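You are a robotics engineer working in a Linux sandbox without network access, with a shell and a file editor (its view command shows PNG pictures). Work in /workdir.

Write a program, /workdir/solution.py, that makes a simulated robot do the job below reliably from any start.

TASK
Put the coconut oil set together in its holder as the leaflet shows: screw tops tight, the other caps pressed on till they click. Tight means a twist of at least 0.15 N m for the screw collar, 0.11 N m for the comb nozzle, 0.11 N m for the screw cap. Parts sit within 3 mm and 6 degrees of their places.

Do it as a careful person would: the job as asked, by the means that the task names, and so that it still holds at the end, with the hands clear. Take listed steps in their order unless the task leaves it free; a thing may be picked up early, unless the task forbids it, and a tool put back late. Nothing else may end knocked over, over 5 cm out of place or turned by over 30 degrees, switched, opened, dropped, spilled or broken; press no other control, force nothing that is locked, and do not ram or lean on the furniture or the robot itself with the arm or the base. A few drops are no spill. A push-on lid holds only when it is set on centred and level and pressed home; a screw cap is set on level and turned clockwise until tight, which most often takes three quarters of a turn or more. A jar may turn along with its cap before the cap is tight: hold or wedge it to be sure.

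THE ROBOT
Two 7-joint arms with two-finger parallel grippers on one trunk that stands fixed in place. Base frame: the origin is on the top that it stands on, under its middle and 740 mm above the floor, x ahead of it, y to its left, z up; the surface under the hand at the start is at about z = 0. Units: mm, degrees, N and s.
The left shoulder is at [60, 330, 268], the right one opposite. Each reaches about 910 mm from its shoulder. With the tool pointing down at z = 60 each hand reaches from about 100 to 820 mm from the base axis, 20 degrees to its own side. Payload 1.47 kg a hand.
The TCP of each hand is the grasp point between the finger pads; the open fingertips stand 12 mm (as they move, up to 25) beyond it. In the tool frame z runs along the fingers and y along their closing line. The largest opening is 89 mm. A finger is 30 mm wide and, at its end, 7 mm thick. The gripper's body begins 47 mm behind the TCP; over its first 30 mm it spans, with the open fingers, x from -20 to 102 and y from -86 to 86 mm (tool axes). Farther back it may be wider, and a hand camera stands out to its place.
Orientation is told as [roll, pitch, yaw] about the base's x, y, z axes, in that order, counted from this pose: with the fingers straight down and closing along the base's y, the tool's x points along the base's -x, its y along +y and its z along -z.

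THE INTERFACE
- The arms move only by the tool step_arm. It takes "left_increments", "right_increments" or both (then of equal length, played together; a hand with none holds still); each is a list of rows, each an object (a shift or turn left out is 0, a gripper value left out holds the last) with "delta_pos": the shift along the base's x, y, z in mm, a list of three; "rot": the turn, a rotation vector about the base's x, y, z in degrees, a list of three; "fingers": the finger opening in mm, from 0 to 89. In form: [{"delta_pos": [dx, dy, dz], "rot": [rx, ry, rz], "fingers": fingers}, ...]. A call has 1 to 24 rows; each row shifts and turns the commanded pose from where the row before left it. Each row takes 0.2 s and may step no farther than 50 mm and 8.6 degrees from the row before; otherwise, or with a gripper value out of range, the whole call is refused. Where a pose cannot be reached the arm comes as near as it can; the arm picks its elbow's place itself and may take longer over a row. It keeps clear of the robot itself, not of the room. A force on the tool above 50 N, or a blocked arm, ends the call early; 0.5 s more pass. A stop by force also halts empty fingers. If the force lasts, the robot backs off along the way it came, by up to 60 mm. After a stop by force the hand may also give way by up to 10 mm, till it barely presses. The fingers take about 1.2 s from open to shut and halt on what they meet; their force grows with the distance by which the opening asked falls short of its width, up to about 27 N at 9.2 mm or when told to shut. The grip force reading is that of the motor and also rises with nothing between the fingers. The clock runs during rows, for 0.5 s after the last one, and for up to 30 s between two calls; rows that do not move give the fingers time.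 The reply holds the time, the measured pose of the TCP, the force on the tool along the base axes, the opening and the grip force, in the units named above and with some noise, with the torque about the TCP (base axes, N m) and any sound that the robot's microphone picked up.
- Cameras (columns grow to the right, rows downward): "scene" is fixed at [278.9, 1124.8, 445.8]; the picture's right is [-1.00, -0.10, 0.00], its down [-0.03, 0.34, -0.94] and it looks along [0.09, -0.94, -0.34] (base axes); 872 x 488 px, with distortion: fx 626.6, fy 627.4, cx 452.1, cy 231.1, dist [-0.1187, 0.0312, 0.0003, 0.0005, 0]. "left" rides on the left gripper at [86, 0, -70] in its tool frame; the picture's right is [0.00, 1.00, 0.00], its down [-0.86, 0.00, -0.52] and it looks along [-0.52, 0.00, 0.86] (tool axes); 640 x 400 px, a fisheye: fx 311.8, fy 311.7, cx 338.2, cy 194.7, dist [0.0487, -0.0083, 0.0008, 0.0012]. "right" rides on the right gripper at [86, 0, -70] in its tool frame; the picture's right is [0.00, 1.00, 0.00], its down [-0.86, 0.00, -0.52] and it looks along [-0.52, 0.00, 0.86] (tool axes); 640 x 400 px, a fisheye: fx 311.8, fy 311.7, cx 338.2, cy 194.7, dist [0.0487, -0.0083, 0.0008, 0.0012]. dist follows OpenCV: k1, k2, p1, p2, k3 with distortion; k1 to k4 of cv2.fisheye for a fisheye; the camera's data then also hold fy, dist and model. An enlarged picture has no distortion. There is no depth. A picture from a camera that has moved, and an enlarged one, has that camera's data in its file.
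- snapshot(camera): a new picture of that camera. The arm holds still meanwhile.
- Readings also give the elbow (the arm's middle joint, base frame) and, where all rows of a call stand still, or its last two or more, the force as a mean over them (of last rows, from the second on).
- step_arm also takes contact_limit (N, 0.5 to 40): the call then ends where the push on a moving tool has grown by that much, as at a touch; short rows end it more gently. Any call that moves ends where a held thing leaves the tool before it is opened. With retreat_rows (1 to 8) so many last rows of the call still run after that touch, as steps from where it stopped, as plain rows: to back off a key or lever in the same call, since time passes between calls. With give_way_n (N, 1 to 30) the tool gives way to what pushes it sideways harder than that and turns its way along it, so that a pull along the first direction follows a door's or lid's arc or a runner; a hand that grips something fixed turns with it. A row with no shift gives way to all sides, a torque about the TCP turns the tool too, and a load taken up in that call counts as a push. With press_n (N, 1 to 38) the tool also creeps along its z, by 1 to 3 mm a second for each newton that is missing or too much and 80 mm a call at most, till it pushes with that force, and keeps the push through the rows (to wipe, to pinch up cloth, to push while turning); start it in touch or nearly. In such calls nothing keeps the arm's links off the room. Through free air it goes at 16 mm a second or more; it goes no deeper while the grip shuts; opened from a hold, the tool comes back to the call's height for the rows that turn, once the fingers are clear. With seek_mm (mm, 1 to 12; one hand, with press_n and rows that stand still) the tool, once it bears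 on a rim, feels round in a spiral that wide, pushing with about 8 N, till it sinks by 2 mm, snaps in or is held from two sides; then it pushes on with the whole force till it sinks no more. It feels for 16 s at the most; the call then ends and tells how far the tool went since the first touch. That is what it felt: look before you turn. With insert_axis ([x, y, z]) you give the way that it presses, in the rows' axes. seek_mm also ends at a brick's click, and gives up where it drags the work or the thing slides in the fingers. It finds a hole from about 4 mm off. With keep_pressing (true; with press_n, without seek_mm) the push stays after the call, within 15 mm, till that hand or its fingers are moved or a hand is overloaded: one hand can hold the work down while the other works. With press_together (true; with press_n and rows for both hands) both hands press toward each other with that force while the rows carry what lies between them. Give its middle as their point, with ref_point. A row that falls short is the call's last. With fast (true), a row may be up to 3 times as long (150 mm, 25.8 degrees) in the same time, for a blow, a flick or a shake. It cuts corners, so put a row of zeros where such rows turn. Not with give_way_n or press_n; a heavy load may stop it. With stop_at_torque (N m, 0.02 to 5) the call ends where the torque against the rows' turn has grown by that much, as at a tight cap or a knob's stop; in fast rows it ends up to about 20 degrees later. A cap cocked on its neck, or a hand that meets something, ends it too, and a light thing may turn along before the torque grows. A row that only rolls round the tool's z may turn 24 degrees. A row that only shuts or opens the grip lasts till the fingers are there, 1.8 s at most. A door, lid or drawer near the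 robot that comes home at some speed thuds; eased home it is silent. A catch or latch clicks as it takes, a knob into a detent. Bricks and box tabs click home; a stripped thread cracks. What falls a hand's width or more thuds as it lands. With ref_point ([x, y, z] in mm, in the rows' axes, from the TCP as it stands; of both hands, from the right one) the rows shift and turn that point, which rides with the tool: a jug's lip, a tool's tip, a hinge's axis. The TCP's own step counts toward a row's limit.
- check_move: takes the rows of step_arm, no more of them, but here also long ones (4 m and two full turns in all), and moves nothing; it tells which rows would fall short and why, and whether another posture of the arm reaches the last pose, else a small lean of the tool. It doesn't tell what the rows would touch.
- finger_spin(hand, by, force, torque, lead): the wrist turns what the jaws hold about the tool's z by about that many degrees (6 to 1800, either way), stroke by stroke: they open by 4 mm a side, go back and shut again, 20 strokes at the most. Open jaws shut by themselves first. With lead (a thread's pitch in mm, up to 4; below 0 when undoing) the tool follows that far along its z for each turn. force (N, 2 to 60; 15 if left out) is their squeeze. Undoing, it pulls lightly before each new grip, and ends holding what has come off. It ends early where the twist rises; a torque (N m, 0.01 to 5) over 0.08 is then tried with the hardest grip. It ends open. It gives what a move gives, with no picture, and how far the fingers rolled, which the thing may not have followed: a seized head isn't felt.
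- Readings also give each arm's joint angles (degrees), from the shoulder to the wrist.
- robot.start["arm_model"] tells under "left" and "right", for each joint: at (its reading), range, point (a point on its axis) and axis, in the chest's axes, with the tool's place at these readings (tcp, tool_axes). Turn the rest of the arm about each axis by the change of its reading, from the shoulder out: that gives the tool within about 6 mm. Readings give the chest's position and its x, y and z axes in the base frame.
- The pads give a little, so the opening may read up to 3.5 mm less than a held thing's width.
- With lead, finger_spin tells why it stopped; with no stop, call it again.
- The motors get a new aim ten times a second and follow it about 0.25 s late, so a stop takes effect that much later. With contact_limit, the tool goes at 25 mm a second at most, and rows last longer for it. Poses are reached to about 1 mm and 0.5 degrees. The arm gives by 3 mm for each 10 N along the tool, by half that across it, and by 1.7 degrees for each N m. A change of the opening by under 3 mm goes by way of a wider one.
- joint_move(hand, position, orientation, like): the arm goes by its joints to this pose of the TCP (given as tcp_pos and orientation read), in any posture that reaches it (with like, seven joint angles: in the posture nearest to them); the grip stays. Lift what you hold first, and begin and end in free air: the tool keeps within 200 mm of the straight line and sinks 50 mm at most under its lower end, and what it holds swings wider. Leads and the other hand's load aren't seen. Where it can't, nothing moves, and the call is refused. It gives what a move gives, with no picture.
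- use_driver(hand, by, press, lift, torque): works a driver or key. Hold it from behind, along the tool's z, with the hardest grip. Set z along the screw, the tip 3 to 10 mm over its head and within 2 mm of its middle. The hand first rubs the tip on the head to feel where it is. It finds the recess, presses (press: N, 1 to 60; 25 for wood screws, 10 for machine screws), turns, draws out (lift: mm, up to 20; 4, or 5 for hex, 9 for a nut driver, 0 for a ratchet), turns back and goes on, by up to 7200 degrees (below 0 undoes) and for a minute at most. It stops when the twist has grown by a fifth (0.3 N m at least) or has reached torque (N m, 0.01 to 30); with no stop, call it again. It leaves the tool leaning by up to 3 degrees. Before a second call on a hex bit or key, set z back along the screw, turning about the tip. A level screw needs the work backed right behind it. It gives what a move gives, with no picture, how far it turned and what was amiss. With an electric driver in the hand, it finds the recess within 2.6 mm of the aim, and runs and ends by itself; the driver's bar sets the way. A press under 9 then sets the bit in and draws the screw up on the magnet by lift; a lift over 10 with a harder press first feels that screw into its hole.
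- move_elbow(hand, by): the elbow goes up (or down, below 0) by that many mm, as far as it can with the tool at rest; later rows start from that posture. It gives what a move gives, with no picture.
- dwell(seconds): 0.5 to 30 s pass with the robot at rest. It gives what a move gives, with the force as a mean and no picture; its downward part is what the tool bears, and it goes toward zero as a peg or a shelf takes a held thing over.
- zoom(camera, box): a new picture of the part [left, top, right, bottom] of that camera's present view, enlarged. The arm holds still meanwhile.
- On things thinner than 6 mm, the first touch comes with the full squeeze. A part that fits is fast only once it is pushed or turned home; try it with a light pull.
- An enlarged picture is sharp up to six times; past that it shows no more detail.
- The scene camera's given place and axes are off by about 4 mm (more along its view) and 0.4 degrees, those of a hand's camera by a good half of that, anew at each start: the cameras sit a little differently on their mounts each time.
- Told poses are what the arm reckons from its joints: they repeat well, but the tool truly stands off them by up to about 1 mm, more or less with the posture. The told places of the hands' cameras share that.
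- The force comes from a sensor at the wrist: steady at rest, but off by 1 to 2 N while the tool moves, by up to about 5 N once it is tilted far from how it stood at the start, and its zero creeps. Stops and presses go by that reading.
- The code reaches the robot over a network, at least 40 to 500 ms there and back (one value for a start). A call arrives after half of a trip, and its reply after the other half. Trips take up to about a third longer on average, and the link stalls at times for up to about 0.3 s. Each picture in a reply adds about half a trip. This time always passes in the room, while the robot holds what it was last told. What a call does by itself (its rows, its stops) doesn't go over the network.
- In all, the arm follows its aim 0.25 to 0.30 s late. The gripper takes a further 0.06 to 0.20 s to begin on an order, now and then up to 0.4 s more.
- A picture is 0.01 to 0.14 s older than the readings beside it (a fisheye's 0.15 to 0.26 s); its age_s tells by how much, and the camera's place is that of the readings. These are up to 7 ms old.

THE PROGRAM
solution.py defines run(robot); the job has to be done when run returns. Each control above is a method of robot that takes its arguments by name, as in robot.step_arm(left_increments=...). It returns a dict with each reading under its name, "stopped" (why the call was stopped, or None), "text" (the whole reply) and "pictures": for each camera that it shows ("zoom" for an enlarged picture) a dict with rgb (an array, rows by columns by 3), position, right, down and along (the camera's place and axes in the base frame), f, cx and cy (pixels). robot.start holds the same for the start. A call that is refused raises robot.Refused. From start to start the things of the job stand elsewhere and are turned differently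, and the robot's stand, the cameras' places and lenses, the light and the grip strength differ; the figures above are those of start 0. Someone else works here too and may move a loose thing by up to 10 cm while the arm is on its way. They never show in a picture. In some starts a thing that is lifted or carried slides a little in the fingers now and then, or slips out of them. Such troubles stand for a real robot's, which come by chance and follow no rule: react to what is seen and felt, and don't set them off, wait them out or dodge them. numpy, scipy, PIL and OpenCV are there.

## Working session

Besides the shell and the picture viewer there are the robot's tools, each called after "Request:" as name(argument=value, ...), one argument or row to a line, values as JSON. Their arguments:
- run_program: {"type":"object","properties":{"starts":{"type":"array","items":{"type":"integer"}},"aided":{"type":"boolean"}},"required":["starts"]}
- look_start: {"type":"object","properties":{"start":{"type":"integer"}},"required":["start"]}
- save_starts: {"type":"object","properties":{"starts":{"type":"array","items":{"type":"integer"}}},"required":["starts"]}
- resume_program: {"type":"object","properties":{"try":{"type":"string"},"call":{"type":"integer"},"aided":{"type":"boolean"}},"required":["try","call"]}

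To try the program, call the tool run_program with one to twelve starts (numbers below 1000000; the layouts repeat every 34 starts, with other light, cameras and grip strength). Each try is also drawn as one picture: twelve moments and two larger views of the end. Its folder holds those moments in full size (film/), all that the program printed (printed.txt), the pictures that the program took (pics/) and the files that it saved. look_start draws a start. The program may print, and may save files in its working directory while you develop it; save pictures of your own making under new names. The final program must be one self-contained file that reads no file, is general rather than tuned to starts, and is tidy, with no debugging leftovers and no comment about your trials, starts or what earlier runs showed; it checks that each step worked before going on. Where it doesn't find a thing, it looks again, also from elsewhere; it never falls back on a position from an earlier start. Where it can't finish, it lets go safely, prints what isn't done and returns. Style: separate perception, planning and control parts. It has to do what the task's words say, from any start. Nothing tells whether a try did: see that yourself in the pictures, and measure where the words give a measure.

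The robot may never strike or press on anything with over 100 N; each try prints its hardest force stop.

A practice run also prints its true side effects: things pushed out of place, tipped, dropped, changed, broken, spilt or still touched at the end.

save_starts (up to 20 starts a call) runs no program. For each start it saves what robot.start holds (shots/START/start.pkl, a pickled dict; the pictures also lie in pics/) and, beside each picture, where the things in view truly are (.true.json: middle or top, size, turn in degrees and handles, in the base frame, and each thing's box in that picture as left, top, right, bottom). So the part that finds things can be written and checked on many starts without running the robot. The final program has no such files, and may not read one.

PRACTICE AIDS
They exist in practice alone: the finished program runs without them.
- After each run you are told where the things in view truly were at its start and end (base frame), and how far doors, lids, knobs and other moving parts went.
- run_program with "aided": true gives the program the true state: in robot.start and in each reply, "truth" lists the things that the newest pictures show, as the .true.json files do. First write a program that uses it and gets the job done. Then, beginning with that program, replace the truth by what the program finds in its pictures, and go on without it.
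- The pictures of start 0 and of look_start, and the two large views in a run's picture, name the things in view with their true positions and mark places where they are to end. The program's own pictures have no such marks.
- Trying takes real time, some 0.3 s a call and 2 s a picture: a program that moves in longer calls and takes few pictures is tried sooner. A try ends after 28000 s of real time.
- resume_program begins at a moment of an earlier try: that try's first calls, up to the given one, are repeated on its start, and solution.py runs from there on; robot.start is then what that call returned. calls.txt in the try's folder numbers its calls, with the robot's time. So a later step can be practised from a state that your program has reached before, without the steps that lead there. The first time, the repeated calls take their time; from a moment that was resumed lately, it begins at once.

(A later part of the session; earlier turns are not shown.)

```bash
cd /workdir && cat src/80_job.py src/70_skills.py
```

```text
# ======================================================================================
# The job
# ======================================================================================

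ATTEMPTS = 14
THINGS = ("holder", "block", "pump", "brown", "white", "blue", "nozzle", "hood", "collar", "tip", "button", "roller", "cap")


class Job:
    """Fits the parts one after the other, in the leaflet's order."""

    def __init__(self, robot):
        self.crew = Crew(robot)
        self.world, self.planner = self.crew.world, self.crew.planner
        self.scout, self.skills = Scout(self.crew), Skills(self.crew)

    def look_round(self):
        self.scout.find_leaflet(self.crew.first_views)
        self.crew.wake()
        self.scout.search(THINGS, self.crew.first_views)

    def put_on(self, name):
        """Gets one part home; tells whether that worked."""
        for _ in range(ATTEMPTS):
            try:
                if self._advance(name):
                    return True
            except Trouble as trouble:
                print(f"{PARTS[name].title}: {trouble}")
                self.crew.check_load()
        return False

    def _advance(self, name):
        """Takes a part one leg further; tells whether it is home."""
        crew, planner = self.crew, self.planner
        self._find(PARTS[name].onto)
        if not crew.load:
            self._find(name)
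            if self.world.is_over_its_seat(name):
                self.skills.fasten_again(name, needed(planner.regrip(name)))
                return True
            leg = needed(planner.leg(name) or planner.clearing(name))
            self.skills.take(leg.name, leg.pick)
            if leg.spot is not None:
                self.skills.set_down([leg.spot, *planner.free_spots(leg.pick.goal.p, leg.pick.hand)[:5]])
                return False
        move = crew.load.firm and crew.load.name == name and planner.fit(crew.load.hand, name, crew.load.grip)
        if move:
            self.skills.fit(move)
        else:
            self._unload()
        return bool(move)

    def _find(self, name):
        if name not in self.world.places:
            missing = [name] + ["block"] * (name == "pump" and "block" not in self.world.places)
            self.scout.search(missing[::-1], near=self.world.lost_near.get(name), fallen=name in self.world.lost_near)
        if name not in self.world.places:
            raise Trouble(f"the {PARTS[name].title if name in PARTS else name} is not to be found")

    def _unload(self):
        hand, name, _, _ = self.crew.load
        self.skills.set_down(self.planner.free_spots(self.crew.arms[hand].pose.p, hand)[:6])

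    def finish(self):
        """Puts down what is still held, and takes the hands away."""
        with contextlib.suppress(Trouble):
            if self.crew.load:
                self._unload()
        for hand in HANDS:
            with contextlib.suppress(Trouble):
                self.crew.retire(hand)


def needed(plan):
    if not plan:
        raise Trouble("no arm can get at it")
    return plan


def run(robot):
    to_do = list(PARTS)
    try:
        job = Job(robot)
        job.look_round()
        while to_do and job.put_on(to_do[0]):
            to_do.pop(0)
        job.finish()
    except Trouble as trouble:
        print(trouble)
    print("Not done: " + ", ".join(PARTS[name].title for name in to_do) if to_do else "The set is put together.")


PITCH = 3.0
PRESS_FORCES = (8.0, 11.5, 15.0)
PECKS = np.array([0.45 * np.sqrt(k) * level(137.5 * k) * (1.3, 1, 0) for k in range(16)])
GUIDES = {"cap": "roller"}


class Skills:
    """The steps that bring a part from where it is to its seat; each raises Trouble if it does not work."""

    def __init__(self, crew):
        self.crew, self.world, self.planner = crew, crew.world, crew.planner

    def take(self, name, move):
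        """Picks a part up."""
        self.crew.arms[move.hand].fingers(PARTS[name].width + SPARE_OPENING)
        with self._hovering(move) as arm:
            self._grip(arm, name, move)
        if not self.crew.load:
            raise Trouble("it slipped out of the fingers")

    def set_down(self, spots):
        """Puts the load on the table, at the first of these spots that will do."""
        hand, name, grip, _ = self.crew.load
        move = first_good(self.planner.set_down(hand, name, grip, spot) for spot in spots)
        if not move:
            raise Trouble("there is no way to set it down")
        with self._hovering(move) as arm:
            self._lower(arm, move.goal, 12, 4)
            self._release(arm)
        pose = self.world.places[name]
        self.world.places[name] = Pose.upright(pose.p * [1, 1, 0], pose.yaw) if is_upright(pose) else pose

    def fit(self, move):
        """Brings the load to its seat and makes it fast."""
        with self._hovering(move) as arm:
            self._take_aim(arm)
            self._bring_home(arm, move)

    def fasten_again(self, name, move):
        """Takes hold of a part that is on its seat but not known to be fast, and makes it so."""
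        self.crew.arms[move.hand].fingers(PARTS[name].width + SPARE_OPENING)
        with self._hovering(move) as arm:
            self._grip(arm, name, move)
            self._bring_home(arm, move)

    @contextlib.contextmanager
    def _hovering(self, move):
        """Brings a hand to a move's hover and afterwards, whatever happens, back up."""
        arm = self.crew.arms[move.hand]
        try:
            self.crew.travel(move.hand, move.postures)
            try:
                arm.line(move.hover, contact_limit=10)
                yield arm
            finally:
                self._withdraw(arm, move)
        except Blocked:
            self.planner.failures.append(move)
            self.crew.doubt_load()
            raise

    def _withdraw(self, arm, move):
        for _ in range(2):
            out = self._back_out(arm, move)
            if not arm.play(arm.rows_to(out, out.shifted(move.high.p - move.hover.p), step=25))["stopped"]:
                break
        self.crew.check_load()

    @staticmethod
    def _back_out(arm, move):
        """The pose at the hover's height that the tool gets to by the way that it came."""
        way = move.hover.p - move.goal.p
        return arm.aim.shifted(way * max(move.hover.p[2] - arm.aim.p[2], 0) / way[2])

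    def _look_at(self, arm, things, covers, margin):
        """A close-up of what can be seen of these (name, pose)."""
        eye = self.crew.eyes[arm.name]
        seen = [pose @ SHAPES[name].outline(pose, eye.camera(), covers, 60)[0] for name, pose in things]
        return eye.look(np.vstack(seen + [things[0][1] @ SHAPES[things[0][0]].corners[-1:]]), margin)

    def _grip(self, arm, name, move):
        """From the hover: finds the part anew, goes down to it and shuts the fingers on it."""
        old, covers = self.world.places[name], self.world.covers([name])
        view = self._look_at(arm, [(name, old)], covers, 12)
        fit = view.track(name, old, covers, 8, 8)
        if fit.support < TRACKED:
            self.world.lose(name, old.p)
            raise Trouble("it is not where it was")
        self.world.places[name], middle = fit.pose, old @ (0, 0, PARTS[name].waist)
        shift, turned = fit.pose @ (0, 0, PARTS[name].waist) - middle, wrap(bearing(fit.pose) - bearing(old))
        if name == "nozzle" and is_upright(old):
            askew, turned = abs(wrap(fit.pose.yaw - move.goal.yaw, 180)) > 31, 0.0
        else:
            askew = abs(turned) > 8
        if askew or np.linalg.norm(shift) > 6:
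            raise Trouble("it stands otherwise than it seemed from afar")
        hover, goal = (pose.turned(UP * turned, middle).shifted(shift) for pose in (move.hover, move.goal))
        arm.line(hover, goal, step=15, contact_limit=8)
        arm.fingers(0)
        if not grips(name, arm.opening):
            arm.fingers(PARTS[name].width + SPARE_OPENING)
            raise Trouble("the fingers did not get it")
        grip = arm.pose.inverse() @ self.world.places.pop(name)
        self.crew.load = Load(arm.name, name, centred(name, grip))

    def _release(self, arm):
        _, name, grip, _ = self.crew.load
        arm.bear(arm.pose, 0)
        self.world.places[name], self.crew.load = arm.pose @ grip, None
        arm.fingers(PARTS[name].width + SPARE_OPENING - 2)

    def _take_aim(self, arm):
        """Measures the load and what it goes onto in one picture."""
        world, (hand, name, grip, _) = self.world, self.crew.load
        onto, held, seat = PARTS[name].onto, arm.pose @ grip, world.seat(name)
        mouth_at = world.top([onto])
        ring = Cylinder(Pose(seat.p * [1, 1, 0]), PARTS[name].width / 2 + 9, mouth_at - 15, mouth_at + 3).outline()
        view = self.crew.eyes[hand].look(np.vstack([held @ SHAPES[name].corners, ring]), 4)
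        fit = view.in_hand(name, held)
        if fit.support < (TRACKED if np.linalg.norm(fit.pose.p - held.p) < 1.5 else SURE):
            self.crew.load = Load(hand, name, arm.pose.inverse() @ view.slid(name, held).pose)
            self.crew.doubt_load()
            raise Trouble("it has slid in the fingers")
        self.crew.load = Load(hand, name, arm.pose.inverse() @ fit.pose)
        guide = GUIDES.get(name, onto)
        target = view.track(guide, world.places[guide], world.covers([guide]) + [(SHAPES[name], fit.pose)], 5, 2)
        if target.support < TRACKED:
            raise Trouble("its place is not where it was")
        world.move(onto, target.pose @ world.places[guide].inverse() @ world.places[onto])

    @staticmethod
    def _lower(arm, goal, slow_from, limit):
        """Goes down to a little past the goal, or till the tool meets something; tells whether it did."""
        slow = Pose(np.r_[goal.p[:2], min(goal.p[2] + slow_from, arm.aim.p[2])], goal.R)
        rows = arm.rows_to(Pose(np.r_[goal.p[:2], arm.aim.p[2]], goal.R), slow, step=4)
        return bool(arm.play(rows + arm.rows_to(goal.shifted(-UP * 3), step=2, start=slow), contact_limit=limit)["stopped"])

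    def _height(self, arm):
        """How far the load is over its seat."""
        _, name, grip, _ = self.crew.load
        return (arm.pose @ grip).p[2] - self.world.seat(name).p[2]

    def _bring_home(self, arm, move):
        """Lowers the load onto its seat, makes it fast, lets go of it and looks at it."""
        hand, name, grip, _ = self.crew.load
        part, clicks = PARTS[name], self.crew.link.clicks
        goal = self._insert(arm)
        try:
            if part.how == "press":
                self._press(arm, goal, clicks)
            elif part.how == "screw":
                self._screw(arm)
        finally:
            self._release(arm)
        if part.how == "press" and self.crew.link.clicks == clicks:
            self._press_from_above(arm, name)
        arm.line(self._back_out(arm, move))
        self._inspect(arm, name)

    def _has_entered(self, arm):
        return self._height(arm) < PARTS[self.crew.load.name].travel

    def _insert(self, arm):
        """Lowers the load till it bears on its seat, not on a rim; returns the tool pose that has it home."""
        _, name, grip, _ = self.crew.load
        seat, yaw = self.world.seat(name), (arm.pose @ grip).yaw
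        if name in POCKETS:
            yaw += wrap(seat.yaw - yaw, 90)
        goal = Pose.upright(seat.p, yaw) @ grip.inverse()
        entry = self.world.top(self.world.in_line_with(seat.p) + [PARTS[name].onto]) - seat.p[2] + 3
        if self._height(arm) > entry:
            arm.line(goal.shifted(UP * self._height(arm)), goal.shifted(UP * entry), step=10)
        goal = self._push_in(arm, goal) if name in POCKETS else self._peck_in(arm, goal)
        if not self._has_entered(arm):
            raise Trouble("it came down on a rim")
        return goal

    def _push_in(self, arm, goal):
        """Pushes a bottle into its pocket; its rounded foot finds the way."""
        for _ in range(2):
            self._lower(arm, goal, 10, 5)
            if self._has_entered(arm):
                return goal
        arm.play([{}] * 3, press_n=10, seek_mm=3)
        return arm.pose

    def _peck_in(self, arm, aim):
        """Tries the aim and then spots round it, lifting the load off whatever it meets."""
        name = self.crew.load.name
        for offset in PECKS @ turn(UP * arm.pose.yaw).T:
            goal = aim.shifted(offset)
            if name == "collar":
                self._centre_pump(arm, goal)
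            self._lower(arm, goal, PARTS[name].travel + 8, 3)
            if self._has_entered(arm):
                break
            arm.line(arm.aim.shifted(UP * 3))
        return goal

    @staticmethod
    def _centre_pump(arm, goal):
        """Swirls the collar round the loose pump, just over its flange, which nudges the pump to the middle."""
        middle = goal.shifted(UP * 16)
        swirl = [middle.shifted(radius * level(36 * k)) for k, radius in enumerate(np.linspace(5.6, 4.2, 20))]
        arm.line(middle, *swirl, middle, contact_limit=8)

    def _press(self, arm, goal, clicks):
        """Presses the load home by the grip, as hard as that bears."""
        for force in PRESS_FORCES:
            if self.crew.link.clicks == clicks:
                arm.bear(goal, force)

    def _press_from_above(self, arm, name):
        """Presses on a part's top with the shut fingers till it clicks."""
        clicks, top = self.crew.link.clicks, self.world.seat(name) @ (0, 0, SHAPES[name].height)
        goal = Pose(top - arm.aim.R[:, 2] * fingertip(0), arm.aim.R)
        above = goal.shifted(UP * 14)
        arm.line(arm.aim.shifted(UP * (above.p[2] - arm.aim.p[2])), above)
        arm.fingers(0)
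        self._lower(arm, goal, 10, 4)
        for force in (12, 18, 25):
            if self.crew.link.clicks == clicks:
                arm.bear(goal, force)
        arm.line(above)
        arm.fingers(PARTS[name].width + SPARE_OPENING)

    def _screw(self, arm):
        """Turns the load clockwise, stroke by stroke, till it is tight."""
        name, idle = self.crew.load.name, arm.twist
        for _ in range(10):
            stroke, early = self._room_to_turn(arm, 60), self._height(arm) > 3.5
            arm.bear(Pose.tool(self.world.seat(name).p, arm.aim.yaw), 4 if early else 1)
            if arm.roll(stroke, 24 if early else 14, PITCH, stop_at_torque=0.08)["stopped"]:
                if self._tighten(arm, idle + 1.5 * PARTS[name].twist) > idle + 1.25 * PARTS[name].twist:
                    return
        raise Trouble("it does not get tight")

    def _room_to_turn(self, arm, wanted):
        """How far the wrist can turn the load clockwise; takes a new grip further back if that is less than wanted."""
        hand, name, grip, _ = self.crew.load
        ahead, back = self.planner.roll_range(hand, name, arm.q, self.crew.solids(other_hand(hand)))
        if ahead >= wanted:
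            return ahead
        if name == "nozzle":
            back = clear_of_comb((arm.pose @ grip).yaw - arm.pose.yaw, back)
        if ahead + back < 18:
            raise Trouble("the wrist has no room to turn it")
        if back > 0:
            arm.bear(arm.pose, 0)
            held = Pose.upright(np.r_[self.world.seat(name).p[:2], (arm.pose @ grip).p[2]], (arm.pose @ grip).yaw)
            arm.fingers(regrip_opening(name))
            arm.play(arm.rows_to(Pose.tool(np.r_[held.p[:2], arm.aim.p[2]], arm.aim.yaw)))
            arm.roll(-back)
            arm.fingers(0)
            self.crew.load = Load(hand, name, arm.pose.inverse() @ held)
        return ahead + back

    def _tighten(self, arm, enough):
        """Turns on in small steps till the twist is enough or no longer grows; returns the greatest twist."""
        steps, twists = min(self._room_to_turn(arm, 36) / 3, 20), [arm.twist]
        while twists[-1] < enough and len(twists) <= steps:
            arm.roll(3)
            twists.append(arm.twist)
        arm.roll(-2)
        return max(twists)

    def _inspect(self, arm, name):
        """Makes sure by sight that a part is home."""
        seat = Pose.upright(self.world.seat(name).p, self.world.places[name].yaw)
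        covers = self.world.covers([name])
        view = self._look_at(arm, [(name, seat)], covers, 10)
        fit = view.seated(name, seat, covers)
        if fit.support < 0.7 * TRACKED:
            self.world.lose(name, seat.p)
            raise Trouble("it is not to be seen on its seat")
        self.world.places[name] = fit.pose
        if fit.pose.p[2] > seat.p[2] + 3:
            raise Trouble("it stands too high")
        self.world.places[name] = seat
```

```bash
cd /workdir && cat src/00_head.py src/10_geometry.py src/20_robot.py src/25_parts.py
```

```text
"""Puts the coconut oil set together in its holder."""

import contextlib
import copy
import functools
import itertools
from typing import NamedTuple

import cv2
import numpy as np
from scipy import ndimage
from scipy.optimize import least_squares, minimize
from scipy.spatial import ConvexHull
from scipy.spatial.transform import Rotation


class Trouble(Exception):
    """A step did not work; the caller may try it again."""


class Blocked(Trouble):
    """An arm did not get to where it was to go."""


class Refusal(Trouble):
    """The robot would not carry out a call, and nothing has moved."""


# ======================================================================================
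# Geometry
# ======================================================================================

UP = np.array([0.0, 0.0, 1.0])
FINGERS_DOWN = np.diag([-1.0, 1.0, -1.0])


def unit(v):
    v = np.asarray(v, float)
    return v / (np.linalg.norm(v, axis=-1, keepdims=True) + 1e-12)


def wrap(angle, period=360.0):
    return (angle + period / 2) % period - period / 2


def heading(v):
    return np.degrees(np.arctan2(v[..., 1], v[..., 0]))


def level(angle):
    """The horizontal unit vector with this heading."""
    return np.array([np.cos(np.radians(angle)), np.sin(np.radians(angle)), 0.0])


COMPASS = np.array([level(a) for a in range(0, 360, 30)])


def turn(vector):
    """The rotation matrix of a rotation vector in degrees."""
    return Rotation.from_rotvec(vector, degrees=True).as_matrix()


def turn_vector(matrix):
    return Rotation.from_matrix(matrix).as_rotvec(degrees=True)


class Pose:
    """A rigid placement; `a @ b` chains two of them, `a @ points` moves points."""

    def __init__(self, p=(0, 0, 0), R=None):
        self.p = np.array(p, float)
        self.R = np.eye(3) if R is None else np.array(R, float)

    @classmethod
    def upright(cls, p, yaw=0.0):
        return cls(p, turn(UP * yaw))

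    @classmethod
    def tool(cls, p, facing, lean=0.0):
        """Fingers down with the camera towards `facing`; a lean > 0 lifts the camera."""
        return cls(p, turn(UP * (facing + 180)) @ turn([0, lean, 0]) @ FINGERS_DOWN)

    @classmethod
    def from_reading(cls, position, orientation):
        return cls(position, Rotation.from_euler("xyz", orientation, degrees=True).as_matrix() @ FINGERS_DOWN)

    def reading(self):
        return self.p.tolist(), Rotation.from_matrix(self.R @ FINGERS_DOWN).as_euler("xyz", degrees=True).tolist()

    def __matmul__(self, other):
        if isinstance(other, Pose):
            return Pose(self.R @ other.p + self.p, self.R @ other.R)
        return np.asarray(other, float) @ self.R.T + self.p

    def inverse(self):
        return Pose(-self.R.T @ self.p, self.R.T)

    def shifted(self, by):
        return Pose(self.p + by, self.R)

    def turned(self, vector, about):
        rotation = turn(vector)
        return Pose(about + rotation @ (self.p - about), rotation @ self.R)

    @property
    def yaw(self):
        return float(heading(self.R[:, 0]))

    @property
    def lean(self):
        """Of a tool pose: by how much the camera's side is lifted."""
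        return float(np.degrees(np.arcsin(np.clip(self.R[2, 0], -1, 1))))

    @property
    def tilt(self):
        return float(np.degrees(np.arccos(np.clip(self.R[2, 2], -1, 1))))


class Box:
    """A box that stands on its pose's origin."""

    def __init__(self, pose, size, pad=0.0):
        self.half = np.array(size, float) / 2
        self.pose, self.pad = pose @ Pose(UP * self.half[2]), pad

    def distance(self, points):
        d = np.abs((points - self.pose.p) @ self.pose.R) - self.half
        return np.linalg.norm(np.maximum(d, 0), axis=-1) + np.minimum(d.max(-1), 0) - self.pad

    def outline(self):
        return self.pose @ (np.array(list(itertools.product((-1, 0, 1), repeat=3))) * self.half)


class Cylinder:
    """A cylinder round its pose's z, between two heights."""

    def __init__(self, pose, radius, low, high, pad=0.0):
        self.pose, self.radius, self.low, self.high, self.pad = pose, radius, low, high, pad

    def distance(self, points):
        local = (points - self.pose.p) @ self.pose.R
        out = np.hypot(local[..., 0], local[..., 1]) - self.radius
        over = np.maximum(self.low - local[..., 2], local[..., 2] - self.high)
        return np.hypot(np.maximum(out, 0), np.maximum(over, 0)) + np.minimum(np.maximum(out, over), 0) - self.pad

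    def outline(self):
        return self.pose @ (np.linspace(UP * self.low, UP * self.high, 3)[:, None] + self.radius * COMPASS).reshape(-1, 3)


class Capsule:
    def __init__(self, a, b, radius, pad=0.0):
        self.a, self.b, self.radius, self.pad = np.array(a, float), np.array(b, float), radius, pad

    def distance(self, points):
        return segment_distance(points, self.a, self.b) - self.radius - self.pad

    def outline(self):
        ball = unit([v for v in itertools.product((-1, 0, 1), repeat=3) if any(v)]) * self.radius
        return (np.linspace(self.a, self.b, 5)[:, None] + ball).reshape(-1, 3)


class Hull:
    """The convex hull of some corners."""

    def __init__(self, corners, pad=0.0):
        self.corners, self.pad = np.array(corners, float), pad
        self.faces = np.unique(ConvexHull(self.corners).equations.round(6), axis=0)

    def distance(self, points):
        return (points @ self.faces[:, :3].T + self.faces[:, 3]).max(-1) - self.pad

    def outline(self):
        return np.linspace(self.corners[:, None], self.corners, 5).reshape(-1, 3)


class Wall:
    """All that lies beyond a plane."""

    def __init__(self, normal, offset):
        self.normal, self.offset = normal, offset

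    def distance(self, points):
        return self.offset - points @ self.normal


def segment_distance(points, a, b):
    along, offset = b - a, points - a
    share = np.clip((offset * along).sum(-1) / ((along * along).sum(-1) + 1e-9), 0, 1)
    return np.linalg.norm(offset - share[..., None] * along, axis=-1)


# ======================================================================================
# The robot's own shape and kinematics
# ======================================================================================

HANDS = ("left", "right")
FULL_OPENING = 89.0
HALF_OPEN = 50.0
PALM = -48.0
FINGER_HALF_WIDTH = 15.0
SELF_GAP = 12.0
COLUMN_GAP = 19.0
STAND_GAP = 5.0
JOINT_STIFFNESS = np.array([550, 1200, 1000, 800, 500, 800, 500]) * 1000.0
TOOL_SOFTNESS = np.array([0.15, 0.15, 0.3])


def fingertip(opening):
    """How far the fingertips stand beyond the TCP; they swing on 55 mm links."""
    return float(np.sqrt(55.0 ** 2 - (opening / 2 - 9.0) ** 2) - 30.0)


@functools.lru_cache(maxsize=None)
def hand_balls(opening):
    """Balls (x, y, z, radius) that fill the gripper, in the tool frame."""
    tip, half = fingertip(opening), opening / 2
    pivot = np.array([half + 14, tip - 46])
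    knuckle = np.array([np.interp(opening, [0, 40, 60, 89], [44, 62, 69, 78]),
                        np.interp(opening, [0, 40, 60, 89], [-42, -50, -57, -69])])
    balls = []
    for side in (-1, 1):
        balls += [(x, side * (half + 3.5), tip - z, 3.5) for x in (-12, -6, 0, 6, 12) for z in (3.5, 9)]
        balls += [(x, side * (half + 7.5), tip - z, 7.5) for x in (-9, 0, 9) for z in (17, 27, 37, 46)]
        balls += [(0, side * y, z, 10) for y, z in np.linspace(pivot, knuckle, 4)[1:]]
        balls += [(0, side * (knuckle[0] + 45) / 2, (knuckle[1] - 85) / 2, 10)]
        balls += [(x, side * y, PALM - 10, 10) for x in (-14, 14) for y in (8, 25, 42)]
        balls += [(0, side * 26, -80, 28), (0, side * 20, -105, 34), (0, side * 13, -132, 38)]
        balls += [(-43, side * 7, z, 18) for z in (-96, -112)] + [(0, side * 44, -172, 14)]
    balls += [(0, 0, z, 40) for z in (-160, -190, -220, -250)] + [(93, 0, -85, 19)]
    balls += [(x, 0, z, 8) for x, z in np.linspace((42, -125), (78, -100), 4)]
    return np.array(balls, float)


def stand_solids(shoulders):
    """The mast between the arms and the arms' fixed columns."""
    mast = Pose((0, 10, 0))
    solids = [Cylinder(mast, 52, 0, 52, STAND_GAP), Cylinder(mast, 40, 0, 80, STAND_GAP),
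              Box(mast.shifted([-20, 0, 76]), (194, 66, 26), STAND_GAP),
              Cylinder(mast.shifted([-80, 0, 0]), 38, 76, 114, STAND_GAP),
              Capsule((-12, 10, 98), (-230, 10, 990), 20, SELF_GAP)]
    for x, y, _ in shoulders:
        foot = Pose((x, y, 0))
        solids += [Cylinder(foot, 49, 0, 230, STAND_GAP), Cylinder(foot, 64, 0, 12, STAND_GAP),
                   Box(foot.shifted([-75, 0, 5]), (64, 56, 38), STAND_GAP)]
    return solids


class Chain:
    """One arm's kinematics; joint angles come in batches, one posture a row."""

    def __init__(self, model, chest):
        self.at = np.array(model["at"], float)
        self.low, self.high = np.array(model["range"], float).T
        self.points = chest @ model["point"]
        self.axes = unit(model["axis"]) @ chest.R.T
        self.tool = chest @ Pose(model["tcp"], Rotation.from_matrix(np.transpose(model["tool_axes"])).as_matrix())
        self.skews = np.array([np.cross(np.eye(3), axis) for axis in self.axes])
        self.shoulder = self.points[0]
        self.sense = float(np.sign(self.axes[0, 2]))

    def forward(self, q):
        """The tool's positions and axes, and a point on and the axis of every joint."""
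        angles = np.radians(np.atleast_2d(q) - self.at)[..., None, None]
        R, t = np.tile(np.eye(3), (len(angles), 1, 1)), np.zeros((len(angles), 3))
        points, axes = [], []
        for i, skew in enumerate(self.skews):
            points.append(R @ self.points[i] + t)
            axes.append(R @ self.axes[i])
            R = R @ (np.eye(3) + np.sin(angles[:, i]) * skew + (1 - np.cos(angles[:, i])) * (skew @ skew))
            t = points[-1] - R @ self.points[i]
        return R @ self.tool.p + t, R @ self.tool.R, np.stack(points, 1), np.stack(axes, 1)

    def pose(self, q):
        p, R = self.forward(q)[:2]
        return Pose(p[0], R[0])

    def solve(self, p, R, seeds, rounds=25):
        """The postures nearest to the seeds that bring the tool to p and R, and which do."""
        q = np.array(np.atleast_2d(seeds), float)
        for done in range(rounds + 1):
            at, axes_now, points, axes = self.forward(q)
            miss = np.c_[(p - at) / 300, Rotation.from_matrix(R @ axes_now.transpose(0, 2, 1)).as_rotvec()]
            reached = np.linalg.norm(miss, axis=1) < 1e-3
            if done == rounds or reached.all():
                return q, reached
            J = np.concatenate([np.cross(axes, at[:, None] - points) / 300, axes], 2)
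            step = np.degrees(J @ np.linalg.solve(J.transpose(0, 2, 1) @ J + 2e-4 * np.eye(6), miss[..., None]))[..., 0]
            q = np.clip(q + step * np.minimum(1, 20 / (np.abs(step).max(1, keepdims=True) + 1e-9)),
                        self.low + 4, self.high - 4)

    def give(self, q, force):
        """How far a force on the tool shifts (mm) and turns (degrees) it."""
        at, R, points, axes = (v[0] for v in self.forward(q))
        levers = np.cross(axes, at - points)
        bends = levers @ force / JOINT_STIFFNESS
        return bends @ levers + R @ (force @ R * TOOL_SOFTNESS), np.degrees(bends @ axes)

    def seed(self, pose, swing=0.0):
        """A first guess with the elbow up, or swung to one side."""
        wrist = pose.p - 247 * pose.R[:, 2] - self.shoulder
        azimuth = heading(wrist)
        outward, rise = np.hypot(*wrist[:2]) - 76, wrist[2]
        span = np.clip(np.hypot(outward, rise), 150, 640)
        lean = 90 - np.degrees(np.arctan2(rise, outward) + np.arccos((298 ** 2 + span ** 2 - 351 ** 2) / (596 * span)))
        bend = 180 - np.degrees(np.arccos((298 ** 2 + 351 ** 2 - span ** 2) / (596 * 351)))
        q = np.array([0, lean - 10, 0, min(bend + 23, 176), 0, 167 - lean - bend, 0], float)
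        facing = heading(np.cross(pose.R[:, 1], -UP))
        q[[0, 2, 6]] = self.sense * np.array([wrap(azimuth + swing), -swing, -wrap(facing - azimuth)])
        return np.clip(q, self.low + 4, self.high - 4)

    def links(self, q):
        """The tool's positions and axes, and the links as capsules (ends, ends, radii), shoulder first."""
        p, R, points, axes = self.forward(q)
        shoulder, elbow, wrist = points[:, 0], points[:, 3], points[:, 4]
        side, hinge, nod = self.sense * axes[:, 1], self.sense * axes[:, 3], axes[:, 5]
        upper, fore = unit(points[:, 2] - shoulder), axes[:, 4]
        fore = fore * np.sign(((wrist - elbow) * fore).sum(1, keepdims=True))
        corners = [shoulder - 16 * side, shoulder + 65 * side, shoulder + 65 * side + 110 * upper,
                   shoulder + 110 * upper, shoulder + 200 * upper - 15 * hinge, elbow + 8 * hinge,
                   elbow - 80 * hinge, wrist - 270 * fore - 10 * hinge, wrist - 130 * fore, wrist - 28 * nod,
                   wrist + 28 * nod, p - 247 * R[:, :, 2]]
        radii = np.array([52, 52, 50, 48, 48, 48, 50, 44, 44, 43, 41], float)
        corners = np.stack(corners, 1)
        return p, R, (corners[:, :-1], corners[:, 1:], radii)

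    def link_solids(self, q):
        starts, ends, radii = self.links(q)[2]
        return [Capsule(a, b, r, SELF_GAP) for a, b, r in zip(starts[0], ends[0], radii)]

    def solids(self, q, opening):
        """The whole arm in one posture, as an obstacle."""
        tool = self.pose(q)
        wide = max(52.0, opening / 2 + 45)
        hand = [((0, 0, -247), (0, 0, -80), 54), ((40, 0, -125), (93, 0, -85), 20), ((0, 0, -80), (0, 0, 10), 25),
                ((0, 25 - wide, -55), (0, wide - 25, -55), 28)]
        hand += [((0, y, -40), (0, y, 10), 18) for y in (-opening / 2 - 7, opening / 2 + 7)]
        return self.link_solids(q) + [Capsule(tool @ a, tool @ b, r, SELF_GAP) for a, b, r in hand]


# ======================================================================================
# The set
# ======================================================================================

class Part(NamedTuple):
    """One part of the set. Heights count from a part's foot, along its axis."""

    title: str
    onto: str           # what it is fitted to
    how: str            # "set", "press" or "screw"
    seat: float         # the height of its foot over that thing's foot when it is home
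    travel: float       # how far above its seat it may first bear, once it has found its way
    width: float        # between the fingers
    reach: float        # the height that the fingertips go down to
    waist: float        # the height at which it is gripped when it lies
    twist: float = 0.0  # what counts as tight, in N m


PARTS = {
    "brown": Part("brown bottle", "holder", "set", 8, 2.5, 42, 48, 42),
    "white": Part("white bottle", "holder", "set", 8, 2.5, 36, 55, 52),
    "blue": Part("blue bottle", "holder", "set", 8, 2.5, 28, 36, 38),
    "pump": Part("pump", "brown", "set", 29.7, 2.5, 12, 62.5, 66),
    "roller": Part("roller ball insert", "blue", "press", 66, 3.5, 15, 7.5, 9.5),
    "cap": Part("screw cap", "blue", "screw", 60.3, 9.0, 23, 8, 21, 0.11),
    "collar": Part("screw collar", "brown", "screw", 76.5, 9.0, 27, 3, 9, 0.15),
    "nozzle": Part("comb nozzle", "white", "screw", 87, 9.0, 27, 4, 6, 0.11),
    "tip": Part("tip cap", "nozzle", "press", 62, 4.0, 13, 3, 9),
    "button": Part("pump button", "pump", "press", 75.5, 4.0, 16, 3, 9),
    "hood": Part("pump hood", "collar", "press", 15.5, 3.0, 26, 12, 25),
}
```

```bash
cd /workdir && cat src/50_planning.py src/52_world.py src/56_views.py
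```

```text
# ======================================================================================
# Planning
# ======================================================================================

TRAVEL_GAP = 18.0
INWARD_LIMIT = 70.0
LINK_SHARES = ((0, 0.0), (0, 1.0), (1, 0.5), (2, 0.0), (2, 0.5), (3, 0.0), (3, 0.5), (4, 0.0), (4, 0.5), (5, 0.0),
               (5, 0.5), (6, 0.0), (6, 0.5), (7, 0.0), (7, 0.33), (7, 0.67), (8, 0.0), (8, 0.33), (8, 0.67),
               (9, 0.0), (9, 1.0), (10, 0.5))


class Body:
    """One arm with its fingers at some opening and perhaps a load, among obstacles."""

    def __init__(self, chain, solids, opening, load=None):
        self.chain, self.solids = chain, solids
        self.balls = hand_balls(float(round(opening)))
        self.own = len(self.balls)
        if load is not None:
            self.balls = np.vstack([self.balls, load])
        self.link, self.share = np.array(LINK_SHARES).T
        self.link = self.link.astype(int)

    def hand_gap(self, p, R):
        """The room round the hand alone, for many tool poses."""
        centres = np.einsum("nij,mj->nmi", R, self.balls[:, :3]) + p[:, None]
        radii = self.balls[:, 3]
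        over_table = centres[..., 2] - radii + np.where(radii < 8, 22.0, -4.0)
        over_table[:, self.own:] = (centres[..., 2] - radii)[:, self.own:]
        return np.minimum(over_table.min(1), self._least(centres, radii, self.solids))

    def _spheres(self, q):
        """The tool's positions and axes, the links as capsules, and spheres (centres, radii) that fill the links."""
        p, R, (starts, ends, radii) = self.chain.links(q)
        centres = starts[:, self.link] + self.share[:, None] * (ends - starts)[:, self.link]
        return p, R, (starts, ends, radii), (centres, radii[self.link])

    def gap_to(self, q, solids):
        """The least distance between the arm and these solids, for many postures."""
        p, R, _, (centres, sizes) = self._spheres(q)
        hand = np.einsum("nij,mj->nmi", R, self.balls[:, :3]) + p[:, None]
        return self._least(np.concatenate([centres, hand], 1), np.r_[sizes, self.balls[:, 3]], solids)

    def gap(self, q):
        """The least distance between the arm and anything else, for many postures."""
        p, R, (starts, ends, radii), (centres, sizes) = self._spheres(q)
        others = [s for s in self.solids if s.distance(self.chain.shoulder - 100 * UP) > 0]
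        gap = np.minimum(self.hand_gap(p, R), (centres[..., 2] - sizes).min(1) - 20)
        gap = np.minimum(gap, self._least(centres[:, self.link < 4], sizes[self.link < 4], others))
        gap = np.minimum(gap, self._least(centres[:, self.link >= 4], sizes[self.link >= 4], self.solids))
        big = self.balls[self.balls[:, 3] >= 7]
        far = np.concatenate([centres[:, self.link >= 8], np.einsum("nij,mj->nmi", R, big[:, :3]) + p[:, None]], 1)
        far_sizes = np.r_[sizes[self.link >= 8], big[:, 3]]
        for i in range(5):
            apart = segment_distance(far, starts[:, i, None], ends[:, i, None]) - far_sizes - radii[i] - SELF_GAP
            gap = np.minimum(gap, apart.min(1))
        return gap

    @staticmethod
    def _least(centres, radii, solids, enough=60.0):
        middle = centres.mean(1)
        reach = (np.linalg.norm(centres - middle[:, None], axis=2) + radii).max(1)
        gap = np.full(len(centres), enough)
        for solid in solids:
            near = solid.distance(middle) - reach < gap
            if near.any():
                gap[near] = np.minimum(gap[near], (solid.distance(centres[near]) - radii).min(1))
        return gap

    def follow(self, tracks, swings=(0,), start=None):
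        """Tries every track of tool poses, with the elbow swung in several ways or from one posture.

        Returns (score, gap, track's index, postures), best first, of those that can be followed.
        """
        p = np.array([[pose.p for pose in track] for track in tracks])
        R = np.array([[pose.R for pose in track] for track in tracks])
        room = self.hand_gap(p.reshape(-1, 3), R.reshape(-1, 3, 3)).reshape(len(tracks), -1).min(1)
        tries = [(i, swing) for i in np.flatnonzero(room > 0) for swing in swings]
        if not tries:
            return []
        index, swing = np.array(tries).T
        q = np.array([self.chain.seed(tracks[i][0], s) if start is None else start for i, s in tries])
        alive, gap, postures = np.arange(len(q)), np.full(len(q), np.inf), np.zeros((len(q), p.shape[1], 7))
        for k in range(p.shape[1]):
            postures[alive, k], reached = self.chain.solve(p[index[alive], k], R[index[alive], k], q[alive])
            alive = alive[reached & ((k == 0) | (np.abs(postures[alive, k] - q[alive]).max(1) < 50))]
            if not len(alive):
                return []
            q = postures[:, k]
            gap[alive] = np.minimum(gap[alive], self.gap(q[alive]))
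            alive = alive[gap[alive] > 0]
            if not len(alive):
                return []
        slack = np.minimum(postures - self.chain.low, self.chain.high - postures).min(1)
        strain = np.maximum(0, [15, 10, 15, 8, 15, 15, 45] - slack).sum(1) + np.maximum(0, 45 - postures[:, :, 3].min(1))
        strain += 0.5 * np.maximum(0, postures[:, :, 0].max(1) - INWARD_LIMIT)
        score = np.minimum(gap, 25) - 0.4 * strain - 0.1 * np.abs(swing) - 0.01 * np.abs(postures[:, 0, 6])
        return sorted(((score[i], gap[i], index[i], postures[i]) for i in alive), key=lambda option: -option[0])


class Router:
    """Finds a way between two postures by growing a tree from each; `up` (tool frame) is to stay upright."""

    def __init__(self, body, start, goal, up=None):
        self.body, self.chain, self.up = body, body.chain, up
        self.ends = np.array([start, goal], float)
        self.end_gaps = body.gap(self.ends) - 2
        self.need = TRAVEL_GAP

    @staticmethod
    def _apart(a, b):
        return np.linalg.norm((a - b) * [1, 1, 0.6, 0.7, 0.4, 0.3, 0.25], axis=-1)

    def _sweep(self, a, b):
        """Postures close enough together to stand for the joint motion from a to b."""
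        p, R = self.chain.forward(np.linspace(a, b, 7))[:2]
        marks = np.stack([p, p - 250 * R[:, :, 2], p + 100 * R[:, :, 0]])
        length = max(np.linalg.norm(np.diff(marks, axis=1), axis=2).sum(1).max(), 3 * np.abs(b - a)[:3].max())
        return np.linspace(a, b, int(length / 14) + 3)

    def _allowed(self, q):
        need = np.minimum((self.end_gaps + 0.1 * self._apart(q[:, None], self.ends)).min(1), self.need)
        upright = self.up is None or (self.chain.forward(q)[1] @ self.up)[:, 2] > 0.9
        return (self.body.gap(q) >= need) & upright

    def _advance(self, starts, goals):
        """How far the arm gets from each start towards its goal: the posture, and the share of the way."""
        sweeps = [self._sweep(a, b) for a, b in zip(starts, goals)]
        allowed = np.split(self._allowed(np.vstack(sweeps)), np.cumsum([len(sweep) for sweep in sweeps]))
        steps = [len(ok) - 1 if ok.all() else max(np.argmin(ok) - 2, 0) for ok in allowed[:-1]]
        return [(sweep[k], k / (len(sweep) - 1)) for sweep, k in zip(sweeps, steps)]

    def _detours(self, count=900):
        """Free postures round the straight way, at first near it and then ever farther off."""
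        chance, wide = np.random.default_rng(0), np.linspace(0.1, 1.2, count)[:, None]
        shares = np.clip(chance.uniform(-0.2, 1.2, count), 0, 1)
        seeds = self.ends[0] + np.outer(shares, self.ends[1] - self.ends[0])
        seeds += wide * chance.uniform(-1, 1, (count, 7)) * [50, 40, 50, 50, 0, 0, 140]
        p, R = self.chain.forward(seeds)[:2]
        p[:, 2] = np.maximum(p[:, 2], 170) + chance.uniform(0, 120, count)
        leans = np.interp(shares, [0, 1], [self.chain.pose(q).lean for q in self.ends])
        R = np.array([Pose.tool(UP, facing, lean).R for facing, lean in zip(heading(np.cross(R[:, :, 1], -UP)), leans)])
        q, reached = self.chain.solve(p, R, seeds, 12)
        return q[reached][self._allowed(q[reached])]

    def _grow(self, tree, goals):
        """Adds branches, each a path from the root, towards the goals; returns them with the shares of the way."""
        tips = np.array([branch[-1] for branch in tree])
        stems = [tree[np.argmin(self._apart(tips, goal))] for goal in goals]
        grown = [(stem + [q], share) for stem, (q, share) in zip(stems, self._advance([stem[-1] for stem in stems], goals))]
        tree += [branch for branch, share in grown if share > 0]
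        return grown

    def _shortened(self, path):
        if len(path) < 2:
            return []
        shares = [share for _, share in self._advance([path[0]] * len(path[1:]), path[1:])]
        farthest = 1 + max((k for k, share in enumerate(shares) if share == 1), default=0)
        return [path[farthest]] + self._shortened(path[farthest:])

    def route(self):
        """The postures to pass through, or None."""
        if self._advance(self.ends[:1], self.ends[1:])[0][1] == 1:
            return list(self.ends[1:])
        trees, detours = [[[end]] for end in self.ends], self._detours()
        for k, first in enumerate(range(0, len(detours), 8)):
            self.need = max(TRAVEL_GAP - 0.4 * k, 6.0)
            grown = [branch for branch, _ in self._grow(trees[k % 2], detours[first:first + 8])]
            joined = self._grow(trees[1 - k % 2], [branch[-1] for branch in grown])
            paths = [one + other[-2::-1] for one, (other, share) in zip(grown, joined) if share == 1]
            if paths:
                path = min(paths, key=lambda path: self._apart(np.array(path[1:]), np.array(path[:-1])).sum())
                return self._shortened(path[::-1] if k % 2 else path)
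        return None


class World:
    """Where the things are, as far as they have been found."""

    def __init__(self, table):
        self.table = table
        self.places, self.lost_near = {}, {}

    def covers(self, skip=()):
        return [(SHAPES[name], pose) for name, pose in self.places.items() if name not in skip]

    def solids(self, skip=()):
        """All that an arm has to keep clear of, besides the robot."""
        return self.table.walls() + [piece.solid(pose, 6.0 if name == "leaflet" else 1.0) for name, pose in self.places.items()
                                     if name not in skip for piece in SHAPES[name].pieces]

    def blanket(self):
        """A layer over the table in which a thing may stand that has not been seen there."""
        return Wall(-UP, -100.0 if "leaflet" in self.places else -280.0)

    def seat(self, name):
        """The pose of a part that is home."""
        part = PARTS[name]
        return self.places[part.onto] @ Pose((POCKETS.get(name, (0,))[0], 0, part.seat))

    def is_over_its_seat(self, name):
        if not {name, PARTS[name].onto} <= self.places.keys():
            return False
        offset = self.places[name].p - self.seat(name).p
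        return np.hypot(*offset[:2]) < 5 and -4 < offset[2] < 16 and self.places[name].tilt < 20

    def in_line_with(self, point):
        """The parts whose feet lie straight above or below a point."""
        return [name for name, pose in self.places.items() if name in PARTS and np.linalg.norm((pose.p - point)[:2]) < 8]

    def top(self, names):
        return max((self.places[name] @ SHAPES[name].corners)[:, 2].max() for name in names)

    def borne_by(self, name):
        """The parts that stand in or on a thing, and those that stand on them."""
        borne = [other for other, part in PARTS.items() if part.onto == name and self.is_over_its_seat(other)]
        return borne + [further for other in borne for further in self.borne_by(other)]

    def move(self, name, pose):
        """Notes a thing's new place; what it bears goes with it."""
        if name in self.places:
            change = pose @ self.places[name].inverse()
            self.places.update({other: change @ self.places[other] for other in self.borne_by(name)})
        self.places[name] = pose

    def lose(self, name, near):
        """Notes that a thing is not where it was thought to be."""
        self.places.pop(name, None)
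        self.lost_near[name] = near


COARSE = 6
SHARP_ENOUGH = 0.55


class Viewpoint(NamedTuple):
    hand: str
    q: np.ndarray
    tool: Pose


def list_viewpoints(planner):
    """Postures from which a hand's camera looks down on the table or across it."""
    viewpoints = []
    for hand, chain in planner.chains.items():
        body = planner.body(hand, HALF_OPEN, travelling=True)
        tools = [Pose.tool((chain.shoulder + reach * level(a)) * [1, 1, 0] + UP * z, a + roll, lean)
                 for a in range(-150, 151, 25) for reach in (270, 410, 550) for roll in (0, -90, 90)
                 for z, lean in ((330, 25), (250, -5))]
        viewpoints += [Viewpoint(hand, q[0], tools[i]) for score, gap, i, q in body.follow([[tool] for tool in tools])
                       if gap > 30 and score > 15 and q[0, 0] < INWARD_LIMIT + 10]
    return viewpoints


def best_viewpoint(viewpoints, table, wanted, camera_at, outlines_at):
    """The index of the viewpoint that shows the most of what is wanted (a map of the table), or None."""
    cells = table.cells[::COARSE, ::COARSE] + UP * 8

    def gains(viewpoint):
        return wanted * np.clip(sharpness(camera_at(viewpoint), cells) / (1.2 * SHARP_ENOUGH), 0, 1) ** 4

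    def value(i):
        hidden = table.shadow(camera_at(viewpoints[i]).pose.p, outlines_at(viewpoints[i]), 8, COARSE)
        return gains(viewpoints[i])[~ndimage.binary_dilation(hidden)].sum()

    best, best_value = None, 0.5
    bounds = [gains(viewpoint).sum() for viewpoint in viewpoints]
    for i in np.argsort(bounds)[::-1][:80]:
        if bounds[i] < 1.15 * best_value:
            break
        best_value, best = max((best_value, best), (value(i), i), key=lambda pair: pair[0])
    return best
```

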